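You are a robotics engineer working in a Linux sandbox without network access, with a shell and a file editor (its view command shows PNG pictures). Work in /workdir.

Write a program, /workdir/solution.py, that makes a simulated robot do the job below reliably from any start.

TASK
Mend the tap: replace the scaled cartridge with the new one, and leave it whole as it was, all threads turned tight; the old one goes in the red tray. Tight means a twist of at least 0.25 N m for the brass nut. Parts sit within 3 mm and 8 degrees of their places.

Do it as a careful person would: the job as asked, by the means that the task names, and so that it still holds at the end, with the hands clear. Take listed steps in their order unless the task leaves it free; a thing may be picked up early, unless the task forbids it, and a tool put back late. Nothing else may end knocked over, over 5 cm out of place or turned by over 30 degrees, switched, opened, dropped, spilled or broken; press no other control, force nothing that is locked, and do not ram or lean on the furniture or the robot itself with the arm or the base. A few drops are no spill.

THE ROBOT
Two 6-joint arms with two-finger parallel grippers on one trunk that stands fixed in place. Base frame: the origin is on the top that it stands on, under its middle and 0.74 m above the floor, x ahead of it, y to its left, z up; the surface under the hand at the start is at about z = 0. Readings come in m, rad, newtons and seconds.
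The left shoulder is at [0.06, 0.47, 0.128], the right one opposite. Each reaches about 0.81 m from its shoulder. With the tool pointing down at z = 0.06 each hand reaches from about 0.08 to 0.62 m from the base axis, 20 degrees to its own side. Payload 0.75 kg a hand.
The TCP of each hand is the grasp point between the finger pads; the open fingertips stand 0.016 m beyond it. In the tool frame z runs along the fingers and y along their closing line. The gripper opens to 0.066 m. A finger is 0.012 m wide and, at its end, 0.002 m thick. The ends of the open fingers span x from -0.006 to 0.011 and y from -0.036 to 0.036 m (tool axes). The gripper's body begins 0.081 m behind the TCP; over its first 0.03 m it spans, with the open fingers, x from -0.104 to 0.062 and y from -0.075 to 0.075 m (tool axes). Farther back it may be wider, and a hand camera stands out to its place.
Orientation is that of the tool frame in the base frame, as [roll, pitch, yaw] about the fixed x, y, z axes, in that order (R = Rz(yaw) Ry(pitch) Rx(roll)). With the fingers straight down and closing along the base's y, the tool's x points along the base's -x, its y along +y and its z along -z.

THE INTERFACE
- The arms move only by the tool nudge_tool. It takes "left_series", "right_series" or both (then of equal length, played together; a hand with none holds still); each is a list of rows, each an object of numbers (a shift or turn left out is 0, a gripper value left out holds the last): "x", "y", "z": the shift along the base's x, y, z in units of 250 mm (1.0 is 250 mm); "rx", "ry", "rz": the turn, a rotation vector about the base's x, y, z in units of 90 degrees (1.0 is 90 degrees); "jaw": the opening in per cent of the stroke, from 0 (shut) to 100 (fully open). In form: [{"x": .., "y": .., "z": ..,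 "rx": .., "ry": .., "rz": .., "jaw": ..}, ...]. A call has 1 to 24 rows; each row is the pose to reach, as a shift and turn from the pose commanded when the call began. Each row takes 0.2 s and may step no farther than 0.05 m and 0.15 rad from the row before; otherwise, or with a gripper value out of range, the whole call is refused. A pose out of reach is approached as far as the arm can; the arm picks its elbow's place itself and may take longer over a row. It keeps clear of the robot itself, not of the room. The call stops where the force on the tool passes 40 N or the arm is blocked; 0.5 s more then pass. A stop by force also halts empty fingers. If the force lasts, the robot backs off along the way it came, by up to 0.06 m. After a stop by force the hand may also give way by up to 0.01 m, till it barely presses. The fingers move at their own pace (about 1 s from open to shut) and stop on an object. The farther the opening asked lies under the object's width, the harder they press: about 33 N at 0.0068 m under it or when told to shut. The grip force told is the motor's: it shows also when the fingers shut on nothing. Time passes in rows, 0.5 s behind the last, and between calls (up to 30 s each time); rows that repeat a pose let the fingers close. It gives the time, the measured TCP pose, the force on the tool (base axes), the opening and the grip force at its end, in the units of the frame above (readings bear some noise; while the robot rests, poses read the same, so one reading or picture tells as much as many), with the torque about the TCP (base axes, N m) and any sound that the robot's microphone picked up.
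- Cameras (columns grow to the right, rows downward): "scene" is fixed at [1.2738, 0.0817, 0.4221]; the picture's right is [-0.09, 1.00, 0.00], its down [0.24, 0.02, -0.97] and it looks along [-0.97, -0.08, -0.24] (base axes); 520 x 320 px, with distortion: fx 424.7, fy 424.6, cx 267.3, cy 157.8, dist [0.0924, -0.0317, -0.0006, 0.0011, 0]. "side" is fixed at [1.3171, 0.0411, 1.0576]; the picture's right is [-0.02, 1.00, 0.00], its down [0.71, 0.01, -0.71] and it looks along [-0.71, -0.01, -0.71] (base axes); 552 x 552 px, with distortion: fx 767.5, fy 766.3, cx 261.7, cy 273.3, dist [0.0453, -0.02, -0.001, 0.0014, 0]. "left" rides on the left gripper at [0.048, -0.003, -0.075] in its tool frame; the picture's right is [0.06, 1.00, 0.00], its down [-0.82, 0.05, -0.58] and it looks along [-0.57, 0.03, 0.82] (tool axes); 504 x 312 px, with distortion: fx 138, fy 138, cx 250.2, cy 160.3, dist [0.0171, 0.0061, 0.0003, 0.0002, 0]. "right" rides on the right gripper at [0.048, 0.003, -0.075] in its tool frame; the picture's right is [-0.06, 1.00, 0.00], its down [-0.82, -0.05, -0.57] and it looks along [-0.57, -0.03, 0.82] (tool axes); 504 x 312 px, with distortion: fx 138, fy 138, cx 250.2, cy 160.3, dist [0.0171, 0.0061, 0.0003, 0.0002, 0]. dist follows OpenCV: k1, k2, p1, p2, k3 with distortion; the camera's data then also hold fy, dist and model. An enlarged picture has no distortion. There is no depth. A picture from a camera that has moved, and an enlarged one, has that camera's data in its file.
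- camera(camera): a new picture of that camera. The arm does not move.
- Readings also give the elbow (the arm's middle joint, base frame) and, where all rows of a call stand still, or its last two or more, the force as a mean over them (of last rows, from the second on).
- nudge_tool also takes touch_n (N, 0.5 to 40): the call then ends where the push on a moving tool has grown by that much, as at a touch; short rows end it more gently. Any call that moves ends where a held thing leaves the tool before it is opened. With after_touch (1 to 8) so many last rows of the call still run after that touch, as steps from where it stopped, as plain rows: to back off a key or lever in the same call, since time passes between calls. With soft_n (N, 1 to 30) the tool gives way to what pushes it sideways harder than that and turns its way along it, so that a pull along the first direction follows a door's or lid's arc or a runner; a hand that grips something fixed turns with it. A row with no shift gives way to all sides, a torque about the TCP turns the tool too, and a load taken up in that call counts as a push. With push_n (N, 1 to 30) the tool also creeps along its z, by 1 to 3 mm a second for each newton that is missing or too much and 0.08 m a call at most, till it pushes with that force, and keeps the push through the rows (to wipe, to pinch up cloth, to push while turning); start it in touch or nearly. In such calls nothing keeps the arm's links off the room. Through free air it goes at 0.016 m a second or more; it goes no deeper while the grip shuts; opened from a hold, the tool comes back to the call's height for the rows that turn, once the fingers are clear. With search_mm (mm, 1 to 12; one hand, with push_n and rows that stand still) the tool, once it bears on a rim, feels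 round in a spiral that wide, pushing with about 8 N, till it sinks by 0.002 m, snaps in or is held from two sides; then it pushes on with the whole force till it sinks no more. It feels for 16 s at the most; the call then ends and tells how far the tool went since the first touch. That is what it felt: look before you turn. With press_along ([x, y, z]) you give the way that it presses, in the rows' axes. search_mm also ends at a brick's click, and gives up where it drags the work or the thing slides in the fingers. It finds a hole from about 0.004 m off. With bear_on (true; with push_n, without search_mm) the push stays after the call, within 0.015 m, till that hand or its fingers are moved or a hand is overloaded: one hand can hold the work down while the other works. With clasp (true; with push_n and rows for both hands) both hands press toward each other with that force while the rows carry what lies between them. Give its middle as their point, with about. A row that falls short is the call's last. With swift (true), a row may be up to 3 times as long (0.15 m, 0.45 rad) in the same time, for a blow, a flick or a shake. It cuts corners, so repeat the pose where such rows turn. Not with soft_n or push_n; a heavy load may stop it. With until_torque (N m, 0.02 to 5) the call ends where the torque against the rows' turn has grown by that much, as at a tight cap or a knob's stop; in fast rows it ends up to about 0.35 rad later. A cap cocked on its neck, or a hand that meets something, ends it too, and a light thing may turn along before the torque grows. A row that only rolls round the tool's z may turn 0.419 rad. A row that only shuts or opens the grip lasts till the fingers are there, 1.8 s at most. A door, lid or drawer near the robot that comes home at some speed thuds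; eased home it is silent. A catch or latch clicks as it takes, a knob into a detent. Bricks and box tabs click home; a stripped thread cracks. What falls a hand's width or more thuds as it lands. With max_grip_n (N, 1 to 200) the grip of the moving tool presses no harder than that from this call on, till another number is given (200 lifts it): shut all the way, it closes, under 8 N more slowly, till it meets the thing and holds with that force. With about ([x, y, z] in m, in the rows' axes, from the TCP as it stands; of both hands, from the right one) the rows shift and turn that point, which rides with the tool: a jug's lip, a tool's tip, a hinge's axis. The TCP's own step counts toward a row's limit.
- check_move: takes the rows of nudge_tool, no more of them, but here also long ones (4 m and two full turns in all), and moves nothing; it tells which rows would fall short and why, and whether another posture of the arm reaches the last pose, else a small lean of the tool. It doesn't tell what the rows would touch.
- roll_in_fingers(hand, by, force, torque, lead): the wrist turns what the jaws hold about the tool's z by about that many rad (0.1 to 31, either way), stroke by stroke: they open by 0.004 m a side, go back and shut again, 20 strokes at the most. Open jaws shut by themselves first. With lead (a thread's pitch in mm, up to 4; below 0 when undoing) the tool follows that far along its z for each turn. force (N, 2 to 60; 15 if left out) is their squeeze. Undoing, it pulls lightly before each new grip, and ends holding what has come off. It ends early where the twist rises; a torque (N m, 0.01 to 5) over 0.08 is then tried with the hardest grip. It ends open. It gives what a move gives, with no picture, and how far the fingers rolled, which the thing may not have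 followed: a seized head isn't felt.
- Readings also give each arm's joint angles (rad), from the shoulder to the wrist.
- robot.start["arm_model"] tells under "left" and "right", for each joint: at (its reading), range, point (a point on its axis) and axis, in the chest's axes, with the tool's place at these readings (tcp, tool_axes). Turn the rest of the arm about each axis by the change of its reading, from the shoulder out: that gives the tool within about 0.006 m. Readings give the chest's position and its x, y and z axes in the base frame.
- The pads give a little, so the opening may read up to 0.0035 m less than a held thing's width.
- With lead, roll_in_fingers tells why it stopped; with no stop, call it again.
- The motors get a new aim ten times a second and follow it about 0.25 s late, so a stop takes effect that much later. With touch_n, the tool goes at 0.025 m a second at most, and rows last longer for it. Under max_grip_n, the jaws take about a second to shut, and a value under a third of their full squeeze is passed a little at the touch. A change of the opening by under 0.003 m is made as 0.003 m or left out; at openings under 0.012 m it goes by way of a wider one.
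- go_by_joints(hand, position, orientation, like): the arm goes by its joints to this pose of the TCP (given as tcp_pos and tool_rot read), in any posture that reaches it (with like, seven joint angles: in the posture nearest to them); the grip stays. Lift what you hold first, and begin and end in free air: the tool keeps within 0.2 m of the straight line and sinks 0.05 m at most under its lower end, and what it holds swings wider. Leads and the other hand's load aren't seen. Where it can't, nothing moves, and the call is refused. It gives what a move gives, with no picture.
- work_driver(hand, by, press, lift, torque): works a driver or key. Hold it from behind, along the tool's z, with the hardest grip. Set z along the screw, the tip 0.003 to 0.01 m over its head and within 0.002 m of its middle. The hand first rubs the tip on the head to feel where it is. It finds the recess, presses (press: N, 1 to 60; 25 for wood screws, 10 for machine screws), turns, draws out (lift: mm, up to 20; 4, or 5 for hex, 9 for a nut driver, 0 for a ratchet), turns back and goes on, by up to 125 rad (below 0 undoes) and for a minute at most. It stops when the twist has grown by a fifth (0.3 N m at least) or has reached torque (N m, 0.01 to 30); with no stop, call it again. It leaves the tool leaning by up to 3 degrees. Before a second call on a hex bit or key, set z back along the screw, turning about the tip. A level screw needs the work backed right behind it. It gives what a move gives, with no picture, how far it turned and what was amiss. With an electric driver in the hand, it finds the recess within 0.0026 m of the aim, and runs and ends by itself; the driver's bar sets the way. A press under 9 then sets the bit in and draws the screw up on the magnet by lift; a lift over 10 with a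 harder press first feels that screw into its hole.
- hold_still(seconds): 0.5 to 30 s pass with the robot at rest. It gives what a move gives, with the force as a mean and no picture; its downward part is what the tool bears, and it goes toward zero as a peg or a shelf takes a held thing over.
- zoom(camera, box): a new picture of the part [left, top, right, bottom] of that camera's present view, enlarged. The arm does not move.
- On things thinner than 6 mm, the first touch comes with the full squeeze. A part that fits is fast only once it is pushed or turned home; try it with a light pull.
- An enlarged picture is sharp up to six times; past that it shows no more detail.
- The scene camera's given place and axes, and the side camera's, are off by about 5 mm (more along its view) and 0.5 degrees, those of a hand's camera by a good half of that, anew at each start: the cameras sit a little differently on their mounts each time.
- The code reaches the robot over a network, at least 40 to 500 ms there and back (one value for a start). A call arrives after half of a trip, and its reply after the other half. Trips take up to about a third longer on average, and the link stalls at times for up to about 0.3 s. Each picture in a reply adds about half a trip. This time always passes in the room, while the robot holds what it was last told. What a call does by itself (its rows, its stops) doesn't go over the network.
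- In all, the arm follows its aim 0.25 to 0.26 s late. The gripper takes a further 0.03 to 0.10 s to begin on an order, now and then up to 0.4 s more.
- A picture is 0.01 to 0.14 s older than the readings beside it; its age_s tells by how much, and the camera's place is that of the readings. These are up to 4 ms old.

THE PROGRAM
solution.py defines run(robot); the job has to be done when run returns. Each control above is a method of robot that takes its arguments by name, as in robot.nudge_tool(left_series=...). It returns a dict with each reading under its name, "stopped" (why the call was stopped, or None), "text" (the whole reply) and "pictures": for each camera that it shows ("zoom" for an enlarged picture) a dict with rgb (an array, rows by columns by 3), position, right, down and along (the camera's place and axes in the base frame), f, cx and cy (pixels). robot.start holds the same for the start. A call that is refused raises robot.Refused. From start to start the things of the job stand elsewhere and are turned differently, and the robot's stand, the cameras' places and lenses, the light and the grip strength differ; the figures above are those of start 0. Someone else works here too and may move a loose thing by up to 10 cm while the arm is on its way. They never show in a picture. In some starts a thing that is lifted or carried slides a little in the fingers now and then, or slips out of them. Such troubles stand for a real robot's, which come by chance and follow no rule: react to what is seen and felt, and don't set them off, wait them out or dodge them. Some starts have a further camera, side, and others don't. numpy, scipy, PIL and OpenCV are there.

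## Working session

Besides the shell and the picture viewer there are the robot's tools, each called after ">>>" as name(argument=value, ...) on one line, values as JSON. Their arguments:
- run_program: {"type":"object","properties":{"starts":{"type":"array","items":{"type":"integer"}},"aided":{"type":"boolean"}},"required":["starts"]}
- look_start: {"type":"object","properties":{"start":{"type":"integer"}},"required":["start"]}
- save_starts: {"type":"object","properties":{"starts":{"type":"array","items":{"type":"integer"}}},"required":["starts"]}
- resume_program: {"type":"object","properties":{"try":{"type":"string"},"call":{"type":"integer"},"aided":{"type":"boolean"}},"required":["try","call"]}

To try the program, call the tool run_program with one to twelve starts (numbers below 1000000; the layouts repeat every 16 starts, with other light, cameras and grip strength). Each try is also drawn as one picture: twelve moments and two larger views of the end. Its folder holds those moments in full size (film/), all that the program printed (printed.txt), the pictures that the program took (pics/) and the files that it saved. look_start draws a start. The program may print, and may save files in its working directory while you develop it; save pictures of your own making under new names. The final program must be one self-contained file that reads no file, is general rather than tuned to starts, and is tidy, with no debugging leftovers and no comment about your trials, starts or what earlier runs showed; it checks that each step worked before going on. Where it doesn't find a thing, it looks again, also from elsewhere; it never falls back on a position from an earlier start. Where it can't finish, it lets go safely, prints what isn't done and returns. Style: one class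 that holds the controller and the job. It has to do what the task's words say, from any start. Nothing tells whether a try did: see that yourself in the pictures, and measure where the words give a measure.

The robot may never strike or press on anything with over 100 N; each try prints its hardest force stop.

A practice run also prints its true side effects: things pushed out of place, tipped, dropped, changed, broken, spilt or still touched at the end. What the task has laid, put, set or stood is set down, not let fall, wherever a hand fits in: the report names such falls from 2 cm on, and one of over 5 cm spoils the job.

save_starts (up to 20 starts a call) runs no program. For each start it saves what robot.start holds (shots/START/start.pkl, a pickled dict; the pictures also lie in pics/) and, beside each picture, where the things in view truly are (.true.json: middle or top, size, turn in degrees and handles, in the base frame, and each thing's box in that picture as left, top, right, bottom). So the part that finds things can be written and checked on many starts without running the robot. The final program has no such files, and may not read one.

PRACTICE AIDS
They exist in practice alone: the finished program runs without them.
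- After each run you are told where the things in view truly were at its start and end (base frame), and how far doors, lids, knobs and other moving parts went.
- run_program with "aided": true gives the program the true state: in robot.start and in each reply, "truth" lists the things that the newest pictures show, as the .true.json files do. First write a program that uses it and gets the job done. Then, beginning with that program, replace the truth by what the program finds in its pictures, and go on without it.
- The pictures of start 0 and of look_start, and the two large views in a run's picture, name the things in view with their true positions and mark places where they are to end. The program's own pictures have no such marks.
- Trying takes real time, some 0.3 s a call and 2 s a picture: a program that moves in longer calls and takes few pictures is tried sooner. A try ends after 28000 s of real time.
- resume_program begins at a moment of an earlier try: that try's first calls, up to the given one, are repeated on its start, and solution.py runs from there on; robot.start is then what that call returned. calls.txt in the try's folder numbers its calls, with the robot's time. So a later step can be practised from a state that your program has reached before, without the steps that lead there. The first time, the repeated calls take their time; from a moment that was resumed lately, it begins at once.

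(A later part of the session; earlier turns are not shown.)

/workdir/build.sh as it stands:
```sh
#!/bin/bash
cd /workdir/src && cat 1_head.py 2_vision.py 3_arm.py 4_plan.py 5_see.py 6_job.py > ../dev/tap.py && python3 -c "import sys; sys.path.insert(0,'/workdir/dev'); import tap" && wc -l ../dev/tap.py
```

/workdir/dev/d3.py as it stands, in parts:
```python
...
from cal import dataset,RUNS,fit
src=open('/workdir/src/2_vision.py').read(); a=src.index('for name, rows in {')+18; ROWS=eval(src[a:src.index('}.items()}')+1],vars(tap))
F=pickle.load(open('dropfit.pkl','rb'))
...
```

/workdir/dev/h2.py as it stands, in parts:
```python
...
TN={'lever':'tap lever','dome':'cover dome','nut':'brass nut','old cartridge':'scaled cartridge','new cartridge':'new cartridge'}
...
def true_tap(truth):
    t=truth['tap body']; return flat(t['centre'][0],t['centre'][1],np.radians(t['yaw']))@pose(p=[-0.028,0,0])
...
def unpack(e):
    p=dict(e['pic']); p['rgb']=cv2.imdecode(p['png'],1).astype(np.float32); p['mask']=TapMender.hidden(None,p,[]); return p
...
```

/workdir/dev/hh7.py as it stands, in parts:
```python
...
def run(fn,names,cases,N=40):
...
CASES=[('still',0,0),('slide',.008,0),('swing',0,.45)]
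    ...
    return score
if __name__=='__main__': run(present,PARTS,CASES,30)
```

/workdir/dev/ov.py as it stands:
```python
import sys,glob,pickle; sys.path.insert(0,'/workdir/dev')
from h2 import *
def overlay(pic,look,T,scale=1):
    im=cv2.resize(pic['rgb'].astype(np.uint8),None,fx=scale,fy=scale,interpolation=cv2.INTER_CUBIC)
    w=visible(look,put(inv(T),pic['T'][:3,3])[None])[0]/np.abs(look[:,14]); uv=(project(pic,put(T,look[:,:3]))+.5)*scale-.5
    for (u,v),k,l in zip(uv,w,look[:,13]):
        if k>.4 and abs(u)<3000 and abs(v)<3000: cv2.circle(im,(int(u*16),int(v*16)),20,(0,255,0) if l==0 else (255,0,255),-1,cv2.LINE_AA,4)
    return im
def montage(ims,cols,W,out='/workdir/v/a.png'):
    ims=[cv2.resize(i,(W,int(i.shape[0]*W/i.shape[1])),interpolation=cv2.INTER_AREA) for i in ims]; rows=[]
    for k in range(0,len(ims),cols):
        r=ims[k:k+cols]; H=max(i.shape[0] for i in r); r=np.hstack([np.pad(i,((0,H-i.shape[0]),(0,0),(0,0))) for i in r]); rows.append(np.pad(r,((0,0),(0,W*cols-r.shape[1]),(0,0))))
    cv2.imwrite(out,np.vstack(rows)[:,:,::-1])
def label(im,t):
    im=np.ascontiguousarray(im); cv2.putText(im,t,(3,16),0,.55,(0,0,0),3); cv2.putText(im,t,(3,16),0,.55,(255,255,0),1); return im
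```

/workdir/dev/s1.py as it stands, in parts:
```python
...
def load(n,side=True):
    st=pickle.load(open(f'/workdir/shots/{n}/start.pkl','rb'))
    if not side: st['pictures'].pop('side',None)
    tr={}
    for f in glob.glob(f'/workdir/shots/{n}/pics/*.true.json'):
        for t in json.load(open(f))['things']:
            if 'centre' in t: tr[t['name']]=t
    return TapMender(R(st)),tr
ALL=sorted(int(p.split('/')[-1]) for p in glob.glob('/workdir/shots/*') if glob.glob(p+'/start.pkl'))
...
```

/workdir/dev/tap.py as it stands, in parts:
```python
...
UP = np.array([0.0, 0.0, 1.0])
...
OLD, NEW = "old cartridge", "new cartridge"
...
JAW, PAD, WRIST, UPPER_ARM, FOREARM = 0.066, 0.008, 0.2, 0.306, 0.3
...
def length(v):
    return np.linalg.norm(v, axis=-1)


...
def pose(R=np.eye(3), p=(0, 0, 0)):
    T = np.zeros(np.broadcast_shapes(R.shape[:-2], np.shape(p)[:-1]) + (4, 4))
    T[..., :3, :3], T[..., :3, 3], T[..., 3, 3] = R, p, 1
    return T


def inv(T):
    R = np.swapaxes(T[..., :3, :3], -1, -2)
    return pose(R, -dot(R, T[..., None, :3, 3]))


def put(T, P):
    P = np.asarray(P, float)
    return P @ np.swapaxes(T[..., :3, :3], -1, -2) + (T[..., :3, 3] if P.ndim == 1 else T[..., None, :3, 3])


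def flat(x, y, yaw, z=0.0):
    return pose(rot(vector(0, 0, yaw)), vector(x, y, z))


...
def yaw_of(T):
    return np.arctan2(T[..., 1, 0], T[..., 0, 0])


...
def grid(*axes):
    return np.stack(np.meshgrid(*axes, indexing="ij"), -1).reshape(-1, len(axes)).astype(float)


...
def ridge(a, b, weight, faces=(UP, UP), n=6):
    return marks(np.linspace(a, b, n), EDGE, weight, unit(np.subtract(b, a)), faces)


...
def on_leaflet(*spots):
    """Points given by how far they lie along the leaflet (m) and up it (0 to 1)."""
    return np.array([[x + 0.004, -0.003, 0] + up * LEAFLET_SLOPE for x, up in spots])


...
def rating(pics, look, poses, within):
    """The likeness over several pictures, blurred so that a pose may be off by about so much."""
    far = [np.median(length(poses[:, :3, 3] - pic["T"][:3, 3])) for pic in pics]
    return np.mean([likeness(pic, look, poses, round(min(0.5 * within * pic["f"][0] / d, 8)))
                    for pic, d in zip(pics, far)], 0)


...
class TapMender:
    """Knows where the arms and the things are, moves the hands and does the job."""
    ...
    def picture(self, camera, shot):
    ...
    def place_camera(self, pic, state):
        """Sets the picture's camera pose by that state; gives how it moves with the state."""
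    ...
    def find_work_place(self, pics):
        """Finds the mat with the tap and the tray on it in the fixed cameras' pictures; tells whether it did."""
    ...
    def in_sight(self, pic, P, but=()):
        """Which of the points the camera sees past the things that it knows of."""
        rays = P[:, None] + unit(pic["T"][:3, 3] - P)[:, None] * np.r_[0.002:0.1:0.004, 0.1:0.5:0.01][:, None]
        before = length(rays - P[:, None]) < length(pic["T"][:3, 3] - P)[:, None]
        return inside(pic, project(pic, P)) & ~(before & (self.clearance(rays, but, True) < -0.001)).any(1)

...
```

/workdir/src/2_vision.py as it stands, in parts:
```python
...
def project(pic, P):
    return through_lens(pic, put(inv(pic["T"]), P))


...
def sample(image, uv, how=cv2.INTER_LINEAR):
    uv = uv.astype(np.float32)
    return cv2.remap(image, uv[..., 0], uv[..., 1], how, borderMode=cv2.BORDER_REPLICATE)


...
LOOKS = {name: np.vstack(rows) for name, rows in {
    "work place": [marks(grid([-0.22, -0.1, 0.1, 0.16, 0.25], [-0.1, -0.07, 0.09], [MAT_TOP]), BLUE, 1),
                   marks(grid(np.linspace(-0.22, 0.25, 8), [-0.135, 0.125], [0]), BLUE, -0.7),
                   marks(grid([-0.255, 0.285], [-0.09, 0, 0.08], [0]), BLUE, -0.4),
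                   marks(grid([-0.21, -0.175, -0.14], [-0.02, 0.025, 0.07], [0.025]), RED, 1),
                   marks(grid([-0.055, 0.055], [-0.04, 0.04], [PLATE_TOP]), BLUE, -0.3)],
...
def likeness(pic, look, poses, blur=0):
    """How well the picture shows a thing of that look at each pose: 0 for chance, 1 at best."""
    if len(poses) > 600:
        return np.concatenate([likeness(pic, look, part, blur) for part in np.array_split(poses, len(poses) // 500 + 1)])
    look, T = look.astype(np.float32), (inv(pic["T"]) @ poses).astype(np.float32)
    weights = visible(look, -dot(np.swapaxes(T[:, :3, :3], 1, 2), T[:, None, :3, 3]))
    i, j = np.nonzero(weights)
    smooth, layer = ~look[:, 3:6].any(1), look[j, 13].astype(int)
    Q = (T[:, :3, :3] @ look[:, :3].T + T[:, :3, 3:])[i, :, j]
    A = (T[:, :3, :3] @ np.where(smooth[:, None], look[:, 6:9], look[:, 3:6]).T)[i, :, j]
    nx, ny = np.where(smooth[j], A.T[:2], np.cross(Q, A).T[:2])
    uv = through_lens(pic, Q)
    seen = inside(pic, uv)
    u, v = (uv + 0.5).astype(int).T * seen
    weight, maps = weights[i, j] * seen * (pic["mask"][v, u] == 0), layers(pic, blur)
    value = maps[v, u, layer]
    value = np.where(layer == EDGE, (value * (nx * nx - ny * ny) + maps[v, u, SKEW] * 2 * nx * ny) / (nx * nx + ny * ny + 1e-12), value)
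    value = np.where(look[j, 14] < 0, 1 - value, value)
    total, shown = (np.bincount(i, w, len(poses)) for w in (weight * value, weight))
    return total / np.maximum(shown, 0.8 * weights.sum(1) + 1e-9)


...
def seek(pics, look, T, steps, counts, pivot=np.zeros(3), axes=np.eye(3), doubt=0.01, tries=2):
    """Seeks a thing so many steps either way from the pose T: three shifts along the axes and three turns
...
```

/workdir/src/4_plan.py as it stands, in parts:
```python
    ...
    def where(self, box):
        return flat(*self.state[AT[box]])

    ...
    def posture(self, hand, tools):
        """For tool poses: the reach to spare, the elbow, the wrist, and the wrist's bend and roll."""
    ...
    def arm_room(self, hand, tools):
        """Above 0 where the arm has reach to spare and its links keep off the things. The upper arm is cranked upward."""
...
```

View /workdir/v/a.png

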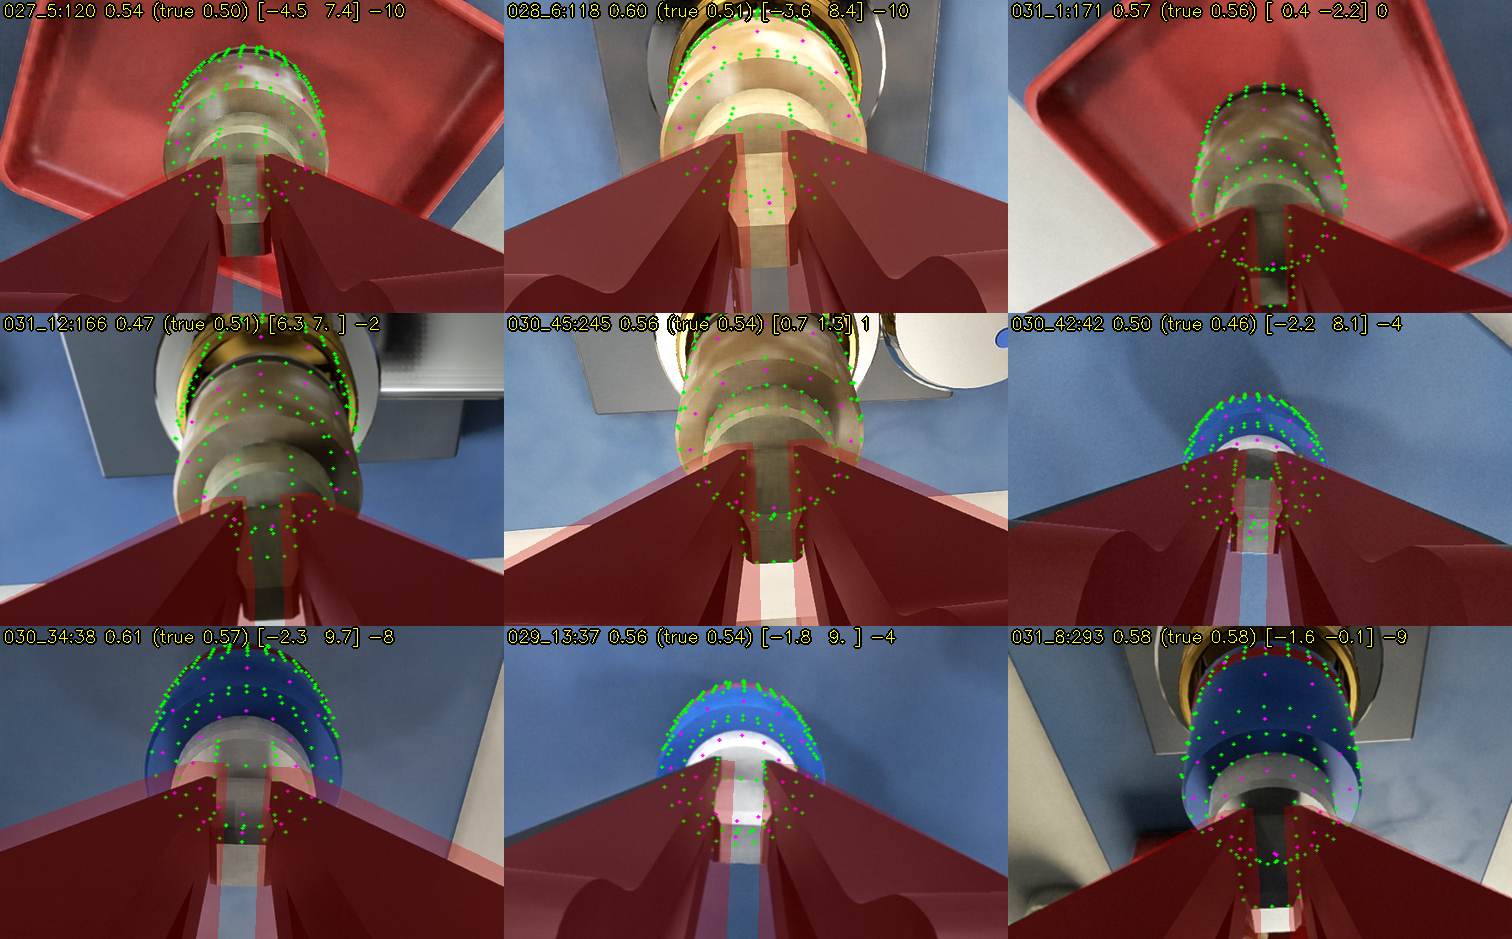

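```bash
cd /workdir && export OMP_NUM_THREADS=1 OPENBLAS_NUM_THREADS=1 && python3 - <<'E'
import re
p='src/2_vision.py'; s=open(p).read()
s=s.replace("np.maximum(shown, 0.8 * weights.sum(1) + 1e-9)","np.maximum(shown, pic.get(\"least\", 0.8) * weights.sum(1) + 1e-9)")
open(p,'w').write(s)
E
./build.sh && cd dev && cat > hh9.py <<'E'
from hh7 import *
def fit(b,pic,T,steps,counts,excl,**how):
    name=b.held; P=put(T, LOOKS[name][:, :3]); shown=b.in_sight(pic,P,[name])
    if excl: shown&=sample(pic['mask'],project(pic,P)[None],cv2.INTER_NEAREST)[0]==0
    if shown.mean()<.05: return 0,T
    return seek([pic],LOOKS[name][shown],T,steps,counts,pivot=put(inv(T)@pic['tool'],PAD*UP),axes=pic['tool'][:3,:3],**how)[0]
def make(excl,least,gain,doubt=.01):
    def fn(b,pic):
        pic['least']=least; lev=b.held=='lever'; T0=pic['tool']@b.hold
        s,T=fit(b,pic,T0,[.002,.0004,.002,0,.06,.03*lev],[3,0,4,0,10,2*lev],excl,doubt=doubt)
        if gain is not None:
            s1,T1=fit(b,pic,T0,[.002,.0004,.002,0,.015*(not lev),.03*lev],[2,0,4,0,0,3*lev],excl,doubt=doubt)
            if s1+gain>s: s,T=s1,T1
        if s>.4: b.hold=inv(pic['tool'])@T
        return s
    return fn
if __name__=='__main__':
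  for a in eval(sys.argv[1]):
    print(a); run(make(*a),['lever',OLD,NEW],CASES,30)
E
(timeout 560 python3 hh9.py "[(1,.8,None),(1,.8,.05)]" > o1.txt & timeout 560 python3 hh9.py "[(0,.4,None),(0,.4,.05)]" > o2.txt; wait); cut -c1-135 o1.txt o2.txt
```

```text
1718 ../dev/tap.py
(1, 0.8, None)
lever         still    score [0.65, 0.7, 0.81] pos50/90/max [ 1.1  4.6 10.8] tilt [ 1.  10.8 20.7] bad 6/30 0.17s ['031_15:398/0.90', '
lever         slide    score [0.65, 0.68, 0.8] pos50/90/max [1.5 5.  8.2] tilt [ 0.9  6.9 16.3] bad 6/30 0.15s ['031_15:398/0.90', '031
lever         swing    score [0.62, 0.65, 0.77] pos50/90/max [ 2.   8.  14.7] tilt [ 1.5 10.  20.4] bad 11/30 0.17s ['031_15:398/0.89',
old cartridge still    score [0.56, 0.62, 0.69] pos50/90/max [ 2.  10.7 15.4] tilt [ 1.2  6.4 14.7] bad 6/30 0.14s ['031_1:167/0.62', '
old cartridge slide    score [0.58, 0.61, 0.7] pos50/90/max [ 2.6 12.7 13.7] tilt [ 1.2 13.3 17.4] bad 8/30 0.14s ['031_12:166/0.62', '
old cartridge swing    score [0.52, 0.55, 0.68] pos50/90/max [ 3.1 14.  19.9] tilt [ 2.2 10.8 14.8] bad 13/30 0.13s ['031_12:166/0.66',
new cartridge still    score [0.62, 0.68, 0.76] pos50/90/max [1.4 2.3 7.9] tilt [0.6 2.3 8.4] bad 2/30 0.14s ['028_1:141/0.63', '030_42
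new cartridge slide    score [0.6, 0.7, 0.76] pos50/90/max [1.5 3.3 8.3] tilt [0.9 3.4 7.7] bad 3/30 0.13s ['030_42:42/0.77', '028_1:14
new cartridge swing    score [0.58, 0.63, 0.73] pos50/90/max [1.6 3.1 7. ] tilt [ 1.3  2.8 14.3] bad 3/30 0.14s ['028_2:177/0.58', '028
(1, 0.8, 0.05)
lever         still    score [0.68, 0.7, 0.79] pos50/90/max [1.2 2.5 3.2] tilt [0.6 1.2 2. ] bad 0/30 0.21s []
lever         slide    score [0.66, 0.68, 0.79] pos50/90/max [1.4 2.5 6.2] tilt [ 0.5  1.3 10.3] bad 1/30 0.20s ['031_15:398/0.90']
lever         swing    score [0.62, 0.65, 0.77] pos50/90/max [ 2.   8.  14.7] tilt [ 1.5 10.  20.4] bad 11/30 0.22s ['031_15:398/0.89',
old cartridge still    score [0.59, 0.63, 0.7] pos50/90/max [ 1.   2.8 12.5] tilt [ 0.4  1.6 11.1] bad 2/30 0.22s ['028_6:118/0.71', '0
old cartridge slide    score [0.59, 0.62, 0.69] pos50/90/max [ 1.9  3.8 12.6] tilt [ 0.8  1.6 10. ] bad 3/30 0.22s ['031_1:171/0.69', '
old cartridge swing    score [0.5, 0.54, 0.68] pos50/90/max [ 3.6 14.8 19.9] tilt [ 2.3 16.7 23.5] bad 14/30 0.20s ['031_12:166/0.66', 
new cartridge still    score [0.62, 0.69, 0.76] pos50/90/max [1.2 2.4 3.4] tilt [0.5 1.1 1.9] bad 0/30 0.22s []
new cartridge slide    score [0.61, 0.69, 0.77] pos50/90/max [1.4 2.8 4.9] tilt [0.6 1.5 2. ] bad 1/30 0.21s ['029_13:37/0.71']
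new cartridge swing    score [0.58, 0.63, 0.72] pos50/90/max [ 1.7  4.3 40.3] tilt [ 1.4  4.  24.4] bad 4/30 0.22s ['028_2:177/0.58', '
(0, 0.4, None)
lever         still    score [0.63, 0.7, 0.81] pos50/90/max [1.1 6.  8.3] tilt [ 0.9  6.4 16. ] bad 5/30 0.23s ['031_15:398/0.90', '031
lever         slide    score [0.62, 0.69, 0.8] pos50/90/max [1.3 4.3 8. ] tilt [ 1.2  6.9 15.7] bad 6/30 0.21s ['031_15:398/0.89', '031
lever         swing    score [0.63, 0.69, 0.8] pos50/90/max [ 1.1  4.9 10.3] tilt [ 1.2 10.8 20.4] bad 6/30 0.23s ['031_15:398/0.88', '
old cartridge still    score [0.59, 0.63, 0.7] pos50/90/max [1.3 2.7 3.4] tilt [0.8 1.9 3. ] bad 0/30 0.19s []
old cartridge slide    score [0.57, 0.62, 0.68] pos50/90/max [2.3 4.  5.6] tilt [1.1 3.  8.7] bad 4/30 0.18s ['031_1:171/0.70', '031_1:
old cartridge swing    score [0.54, 0.58, 0.67] pos50/90/max [2.2 4.1 7.8] tilt [ 1.7  6.2 15. ] bad 5/30 0.18s ['031_1:167/0.57', '031
new cartridge still    score [0.63, 0.69, 0.76] pos50/90/max [1.2 2.2 3.2] tilt [0.5 2.  2.4] bad 0/30 0.18s []
new cartridge slide    score [0.62, 0.67, 0.74] pos50/90/max [1.5 2.5 3.6] tilt [0.8 2.1 4.6] bad 0/30 0.19s []
new cartridge swing    score [0.6, 0.66, 0.72] pos50/90/max [1.5 2.7 3.5] tilt [1.4 2.5 4.5] bad 0/30 0.19s []
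(0, 0.4, 0.05)
lever         still    score [0.67, 0.7, 0.79] pos50/90/max [1.1 2.5 3.1] tilt [0.5 1.3 2. ] bad 0/30 0.31s []
lever         slide    score [0.64, 0.69, 0.78] pos50/90/max [1.3 2.7 5.3] tilt [ 0.6  1.3 10.7] bad 1/30 0.29s ['031_15:398/0.89']
lever         swing    score [0.63, 0.69, 0.8] pos50/90/max [1.1 4.9 9.7] tilt [ 1.2 10.8 18.9] bad 6/30 0.31s ['031_15:398/0.88', '031
old cartridge still    score [0.59, 0.63, 0.69] pos50/90/max [1.  2.4 3. ] tilt [0.4 1.1 1.6] bad 0/30 0.27s []
old cartridge slide    score [0.57, 0.61, 0.68] pos50/90/max [1.9 3.6 5.6] tilt [0.6 1.7 2. ] bad 1/30 0.27s ['028_6:122/0.66']
old cartridge swing    score [0.53, 0.57, 0.67] pos50/90/max [ 2.4 12.1 28.8] tilt [ 1.9 21.9 26.7] bad 7/30 0.26s ['031_1:167/0.53', '
new cartridge still    score [0.62, 0.69, 0.76] pos50/90/max [1.3 2.3 3.3] tilt [0.5 1.2 2.4] bad 0/30 0.28s []
new cartridge slide    score [0.62, 0.67, 0.74] pos50/90/max [1.5 2.9 4.8] tilt [0.6 1.6 2.4] bad 1/30 0.30s ['030_42:42/0.70']
new cartridge swing    score [0.6, 0.66, 0.72] pos50/90/max [1.5 2.7 3.5] tilt [1.4 2.5 4.5] bad 0/30 0.31s []
```

```bash
cd /workdir/dev && export OMP_NUM_THREADS=1 OPENBLAS_NUM_THREADS=1 && cat > c7.py <<'E'
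# arm room (by the program's own beliefs) against reported contacts
from ov import *
import re,os
for run in sorted(sum([glob.glob('../runs/'+a) for a in sys.argv[1:]],[])):
    if not os.path.exists(run+'/snaps.pkl'): continue
    S=pickle.load(open(run+'/snaps.pkl','rb')); D=[e for e in pickle.load(open(run+'/data.pkl','rb')) if e.get('leaflet') is not None]
    if not D: continue
    b=TapMender.__new__(TapMender); b.__dict__.update(pickle.loads(S[max(S)])); b.held=None; b.loose={}; b.on_tap={}
    hit={int(m[0]):int(m[1]) for m in re.findall(r'\[(\d+) \d+s\] TEXT.*leant on something, up to (\d+)',open(run+'/full.txt').read())}
    rows=[]
    for l in pickle.load(open(run+'/log.pkl','rb')):
        if l[1]!='nudge_tool': continue
        e=min(D,key=lambda e:abs(e['n']-l[0])); b.state=e['state']; b.leaflet=e['leaflet']
        sp=b.posture(l[3],l[4][None])[0][0]; r=b.arm_room(l[3],l[4][None])[0]
        if r<0.5*sp-0.0031 or l[0] in hit: rows.append((r*1e3,l[0],hit.get(l[0],0)))
    rows.sort(); f=lambda r:f"{r[0]:.1f}"+(f"(#{r[1]}:{r[2]}N)" if r[2] else '')
    print(run[8:],' '.join(map(f,rows[:7])),'|',' '.join(f(r) for r in rows[7:] if r[2]))
E
python3 c7.py '031_*'; grep -h "leaflet err" ../runs/031_*/full.txt | cut -c1-60 | awk 'NR%2==0'
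```

```text
031_start1 -4.9(#424:43N) -3.0(#425:28N) -2.5 -2.4(#426:18N) -1.8 -0.9 -0.7 | 5.9(#427:14N)
031_start10 2.0 2.1 2.2 2.2 2.3 2.3 2.3 | 
031_start11 -0.6 -0.2 -0.0 -0.0 0.3 2.8 4.1 | 
031_start12 9.2 9.2 9.3 9.4 9.5 9.5 9.7 | 
031_start15 3.9 4.0 4.1 4.1 4.2 4.3 4.4 | 
031_start23 3.6 3.8 3.8 4.0 4.5 9.0 9.1 | 
031_start8 -0.6 4.9 5.9 6.5 6.6 6.7 6.8 | 
031_start9 2.0 2.2 2.2 2.3 2.6 3.2 3.2 | 
[11 27s] leaflet err [-0.8  0.1] 0.2
[11 26s] leaflet err [9.2 2.4] 6.4
[10 24s] leaflet err [-0.7  1.1] 0.0
[11 27s] leaflet err [-0.  -2.1] 2.1
[10 23s] leaflet err [-3.3  1.3] -1.3
[11 27s] leaflet err [-1.3  0.7] 1.1
[10 24s] leaflet err [-2.   1.2] 0.5
[10 23s] leaflet err [-1.4 -1.6] 2.6
```

```bash
cd /workdir/dev && export OMP_NUM_THREADS=1 OPENBLAS_NUM_THREADS=1 && cat > c8.py <<'E'
from ov import *
for f in sorted(sum([glob.glob('../runs/'+a+'/data.pkl') for a in sys.argv[1:]],[])):
    last={}; out=[]
    for e in pickle.load(open(f,'rb')):
        for k,t in e['truth'].items():
            if k in last and length(np.subtract(t['centre'],last[k]))>.006 and (k not in TN.values() and 'nut' not in k or e['n']<25): out.append((k,e['n'],np.round(np.subtract(t['centre'],last[k])*1e3).tolist()))
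            last[k]=t['centre']
    if out: print(f.split('/')[2],out[:4])
print(list(last))
E
python3 c8.py '02[5-9]_*' '03*'; grep -h "leaflet err" ../runs/031_start10/full.txt
```

```text
027_start5 [('tap lever', 22, [1.0, 0.0, 17.0])]
028_start14 [('tap lever', 24, [0.0, 0.0, 24.0])]
028_start3 [('tap lever', 22, [0.0, 0.0, 15.0])]
028_start6 [('tap lever', 22, [1.0, 0.0, 17.0])]
029_start23 [('tap leaflet', 56, [-10.0, -10.0, 8.0]), ('tap leaflet', 62, [3.0, -3.0, -8.0])]
['new cartridge', 'cover dome', 'tap lever', 'tap leaflet', 'tap body', 'blue work mat', 'red tray', 'green draining board', 'washing tub', 'yellow t-shirt', 'charcoal towel', 'face disc', 'dust filter', 'brass nut', 'scaled cartridge', 'brown draining board']
[0 0s] leaflet err [8.3 3.1] 6.4
[11 26s] leaflet err [9.2 2.4] 6.4
```

```bash
cd /workdir/dev && export OMP_NUM_THREADS=1 OPENBLAS_NUM_THREADS=1 && cat v1.py | head -40; cat > c9.py <<'E'
from ov import *
S=pickle.load(open('../shots/10/start.pkl','rb')) if len(sys.argv)<2 else None
D=pickle.load(open('../runs/031_start10/data.pkl','rb')); ims=[]
for e in D[:3]:
    p=unpack(e); l=e['truth']['tap leaflet']; L=flat(*D[4]['state'][AT['plate']])@inv(true_tap(e['truth']))@flat(*l['centre'][:2],np.radians(l['yaw']))@pose(p=[0,-.0965,0])
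    ims.append(overlay(p,LOOKS['leaflet'],D[4]['leaflet'],1.5)); print(l,rating([p],LOOKS['leaflet'],np.array([L,D[4]['leaflet']]),0))
ims.append(cv2.imread(sorted(glob.glob('../runs/031_start10/pics/*scene.png'))[0])[:,:,::-1])
montage(ims,2,750)
E
python3 c9.py x
```

```text
from p1 import *
from s1 import ALL
def case(a):
    n,side=a; b,tr=load(n,side); t=time.time(); pics=[b.picture(c,b.shots[c]) for c in b.shots if c not in b.arms]
    ok=b.find_work_place(pics); T=flat(*tr['cover dome']['centre'][:2],np.radians(tr['tap body']['yaw']))
    if not ok: return f'{n}{"s"*side} FAIL'
    b.find_leaflet(pics); l=tr['tap leaflet']; L=flat(*l['centre'][:2],np.radians(l['yaw']))@pose(p=[0,-.0965,0]); D=inv(L)@T@inv(b.where('plate'))@b.leaflet
    return f'{n}{"s"*side} {length(gap(T,b.where("plate"))[:2])*1e3:.0f} L{D[0,3]*1e3:.0f},{D[1,3]*1e3:.0f},{np.degrees(yaw_of(D)):.0f}'
from multiprocessing import Pool
print(' | '.join(Pool(2).map(case,[(n,s) for n in ALL for s in(False,True)],1)))
{'name': 'tap leaflet', 'centre': [0.206, -0.248, 0.133], 'size': [0.42, 0.193, 0.265], 'yaw': 131.0, 'tilt': 0, 'foot_top_z': [0.0, 0.265]} [0. 0.]
{'name': 'tap leaflet', 'centre': [0.206, -0.248, 0.133], 'size': [0.42, 0.193, 0.265], 'yaw': 131.0, 'tilt': 0, 'foot_top_z': [0.0, 0.265]} [0.2 0.1]
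{'name': 'tap leaflet', 'centre': [0.206, -0.248, 0.133], 'size': [0.42, 0.193, 0.265], 'yaw': 131.0, 'tilt': 0, 'foot_top_z': [0.0, 0.265]} [0. 0.]
```

View /workdir/v/a.png

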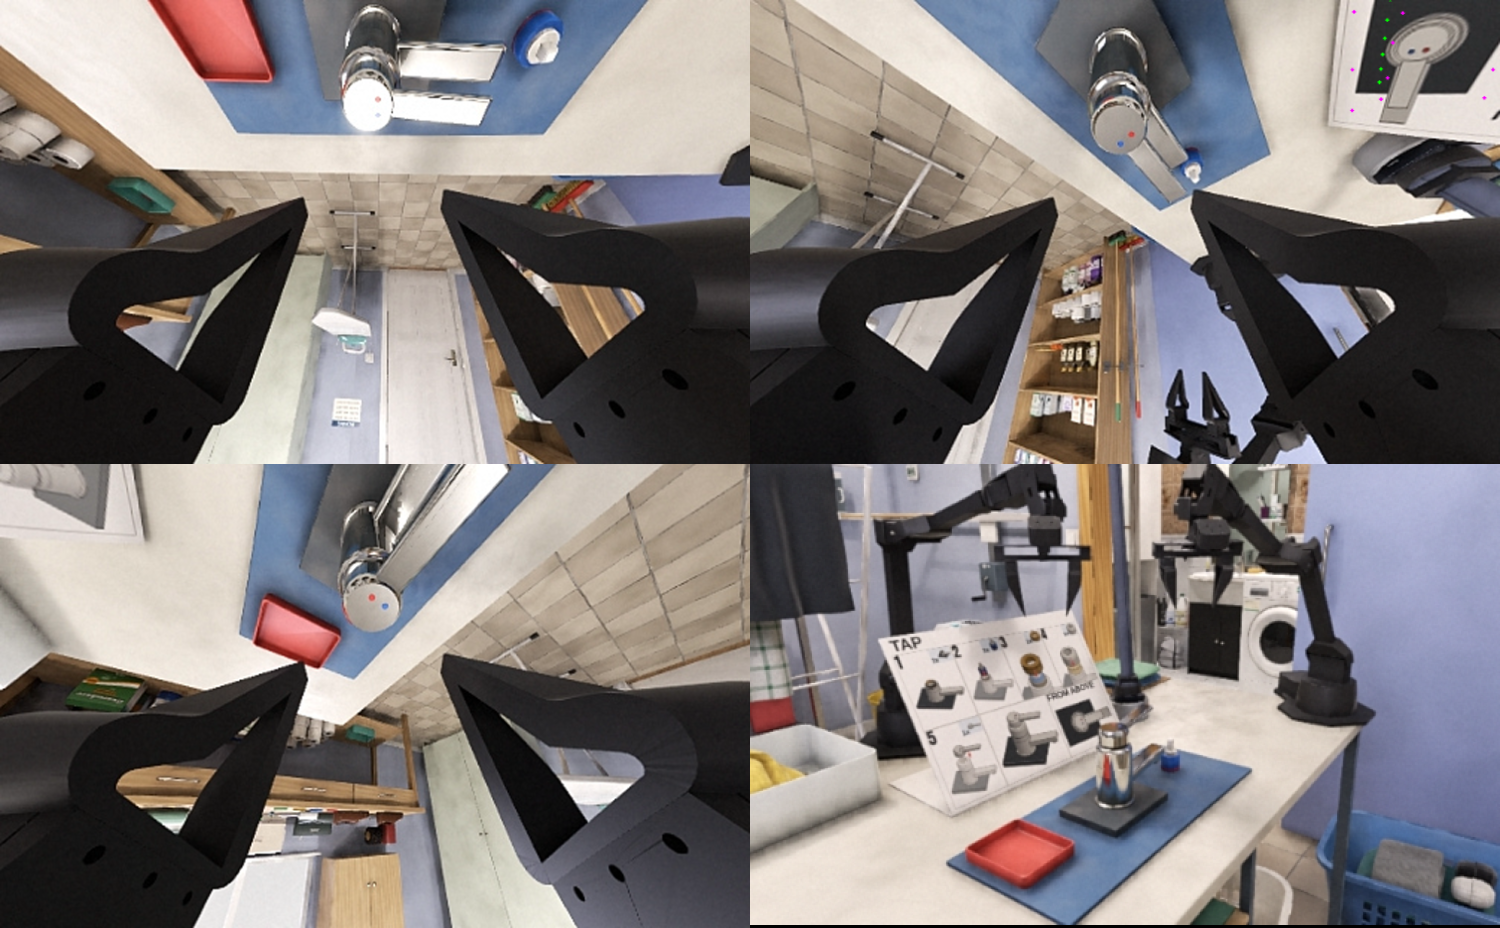

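```bash
cd /workdir/dev && export OMP_NUM_THREADS=1 OPENBLAS_NUM_THREADS=1 && sed -n 1,25p p1.py; cat > v2.py <<'E'
from p1 import *
from s1 import ALL
import pickle
def case(n):
    b,tr=load(n,False); pics=[b.picture(c,b.shots[c]) for c in b.shots if c not in b.arms]
    ok=b.find_work_place(pics); T=flat(*tr['cover dome']['centre'][:2],np.radians(tr['tap body']['yaw']))
    l=tr['tap leaflet']; L=b.where('plate')@inv(T)@flat(*l['centre'][:2],np.radians(l['yaw']))@pose(p=[0,-.0965,0])
    p=pics[0]; b.place_camera(p,b.state); p.pop('layers',None)
    return dict(n=n,pic=p,L=L,mat=b.where('mat'))
from multiprocessing import Pool
pickle.dump(Pool(2).map(case,ALL,1),open('leaf.pkl','wb'))
E
time python3 v2.py; cat > v3.py <<'E'
from ov import *
S=pickle.load(open('leaf.pkl','rb')); ims=[]
for o in S[:40:7]:
    p=o['pic']; uv=project(p,put(o['L'],on_leaflet(*grid([-.24,.24],[-.1,1.1])))); a=uv.min(0).astype(int).clip(0); c=uv.max(0).astype(int)
    im=overlay(p,LOOKS['leaflet'],o['L'],3); ims.append(im[a[1]*3:c[1]*3,a[0]*3:c[0]*3])
montage(ims,3,520)
E
python3 v3.py
```

```text
# offline: the whole sequence of places on every layout
from ov import *
from s1 import load
LAY=[0,1,2,3,4,5,6,23,8,9,10,11,12,13,14,15]
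def setup(n):
    b,tr=load(n); T=flat(*tr['cover dome']['centre'][:2],np.radians(tr['tap body']['yaw']))
    for box,m in(('plate',[0,0,0]),('mat',[.015,-.005,0]),('tray',[-.175,.025,0])): b.state[AT[box]]=*put(T,m)[:2],yaw_of(T)
    l=tr['tap leaflet']; b.leaflet=flat(*l['centre'][:2],np.radians(l['yaw']))@pose(p=[0,-.0965,0])
    b.worker=b.hand=min(b.arms,key=lambda h:length(b.shoulder(h)-T[:3,3])); c=tr['new cartridge']
    R=rot([0,0,np.radians(c['yaw'] if c['tilt']<45 else {9:37,15:22}[n%16])])@rot([0,np.pi/2*(c['tilt']>45),0]); b.loose[NEW]=b.landed(NEW,pose(R,c['centre'])@pose(p=[0,0,-.031]))
    return b,T
def draw(im,b,T,name,col,tool=None):
    px=lambda P:tuple(((put(inv(T),P)[:2]*[1,-1]+[.25,.24])*1e3).astype(int))
    for so in SOLIDS[name]: cv2.polylines(im,[cv2.convexHull(np.array([px(p) for p in put(b.pose_of(name),outline(so))]))],True,col,2)
    if tool is not None:
        for s in(-1,1): cv2.line(im,px(put(tool,[-.006,s*.035,.008])),px(put(tool,[.006,s*.035,.008])),col,2)
        cv2.line(im,px(put(tool,[0,0,0])),px(put(tool,[0,0,-.1])),col,1)
def fake(b,T,log,im=None):
    ln=lambda t:np.arccos(-t[2,2])
    def pick(name,g):
        tool=b.pose_of(name)@g.tool; log.append(f'{b.hand[0]}{g.width*1e3:.0f} {ln(tool):.2f}/{abs(tool[2,1]):.1f}')
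        if im is not None: draw(im,b,T,name,(90,90,200),tool)
        b.loose.pop(name,0); b.on_tap.pop(name,0); b.held=name; b.hold=inv(g.tool); b.held_width=g.width; b.tool=lambda:tool
    def setd():
        t=b.berth(); name=b.held; tool=t@inv(b.hold); e=b.ease(b.hand,tool[None],opening_for(b.held_width))[0]; b.held=None; tilt=np.arccos(t[2,2].clip(-1,1))
real	0m13.424s
user	0m24.987s
sys	0m0.234s
```

View /workdir/v/a.png

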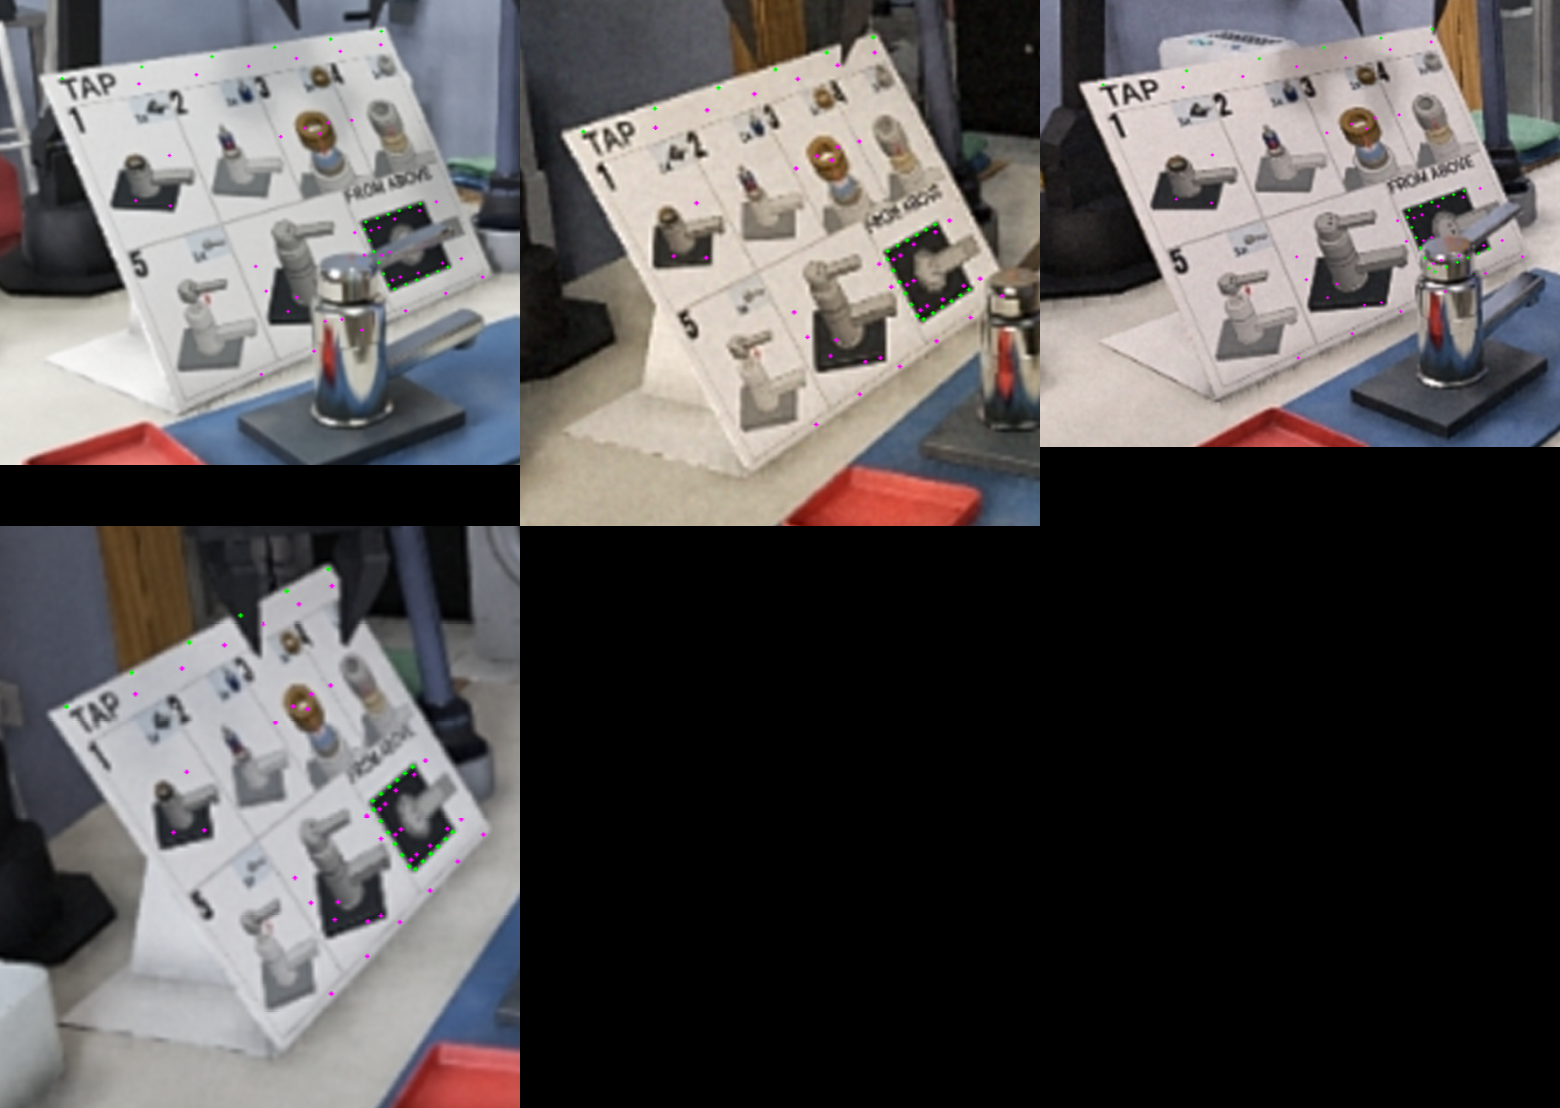

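```bash
cd /workdir/dev && export OMP_NUM_THREADS=1 OPENBLAS_NUM_THREADS=1 && cat > v4.py <<'E'
from ov import *
S=pickle.load(open('leaf.pkl','rb')); base=LOOKS['leaflet']
def test(look,tag):
    E=[]
    for o in S:
        p=o['pic']; edge=o['mat']@flat(0,.11,0)
        s,T=seek([p],look,edge@flat(0,0.096,0),[0.012,0.012,0,0,0,0.05],[25,8,0,0,0,10],axes=edge[:3,:3],doubt=0)[0]
        T=seek([p],look,T,[0.01,0.01,0,0,0,0.05],[0]*6,doubt=0,tries=1)[0][1]
        P=on_leaflet((-.21,1),(.21,1)); d=put(inv(o['L'])@T,P)-P; E.append((s,*d[:,1]*1e3,d[0,0]*1e3,np.degrees(yaw_of(inv(o['L'])@T))))
    E=np.array(E); print(tag,'score',E[:,0].min().round(2),'mean',E[:,1:].mean(0),'max',np.abs(E[:,1:]).max(0),'std',E[:,1:].std(0),flush=True)
test(base,'base')
for l,r in((-.214,.206),(-.21,.21)):
    extra=[ridge(*on_leaflet((l,.35),(l,.98)),.4,n=10),ridge(*on_leaflet((r,.3),(r,.98)),.3,n=10),ridge(*on_leaflet((-.2,0),(.2,0)),.3,n=12),ridge(*on_leaflet((-0.2, 1), (0.2, 1)), 0.2,n=14)]
    test(np.vstack([base]+extra),(l,r))
E
timeout 500 python3 v4.py
```

```text
base score 0.6 mean [-0.7  4.4 -0.7  0.7] max [26.3 23.4 15.7  5.5] std [10.3  6.8  5.3  2.1]
(-0.214, 0.206) score 0.65 mean [ 6.9  3.   1.6 -0.5] max [18.  12.4  8.8  1.7] std [5.4 4.2 2.7 0.7]
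(-0.21, 0.21) score 0.64 mean [ 7.2  3.1 -1.1 -0.6] max [19.7 14.3  5.7  2. ] std [5.7 4.1 2.4 0.7]
```

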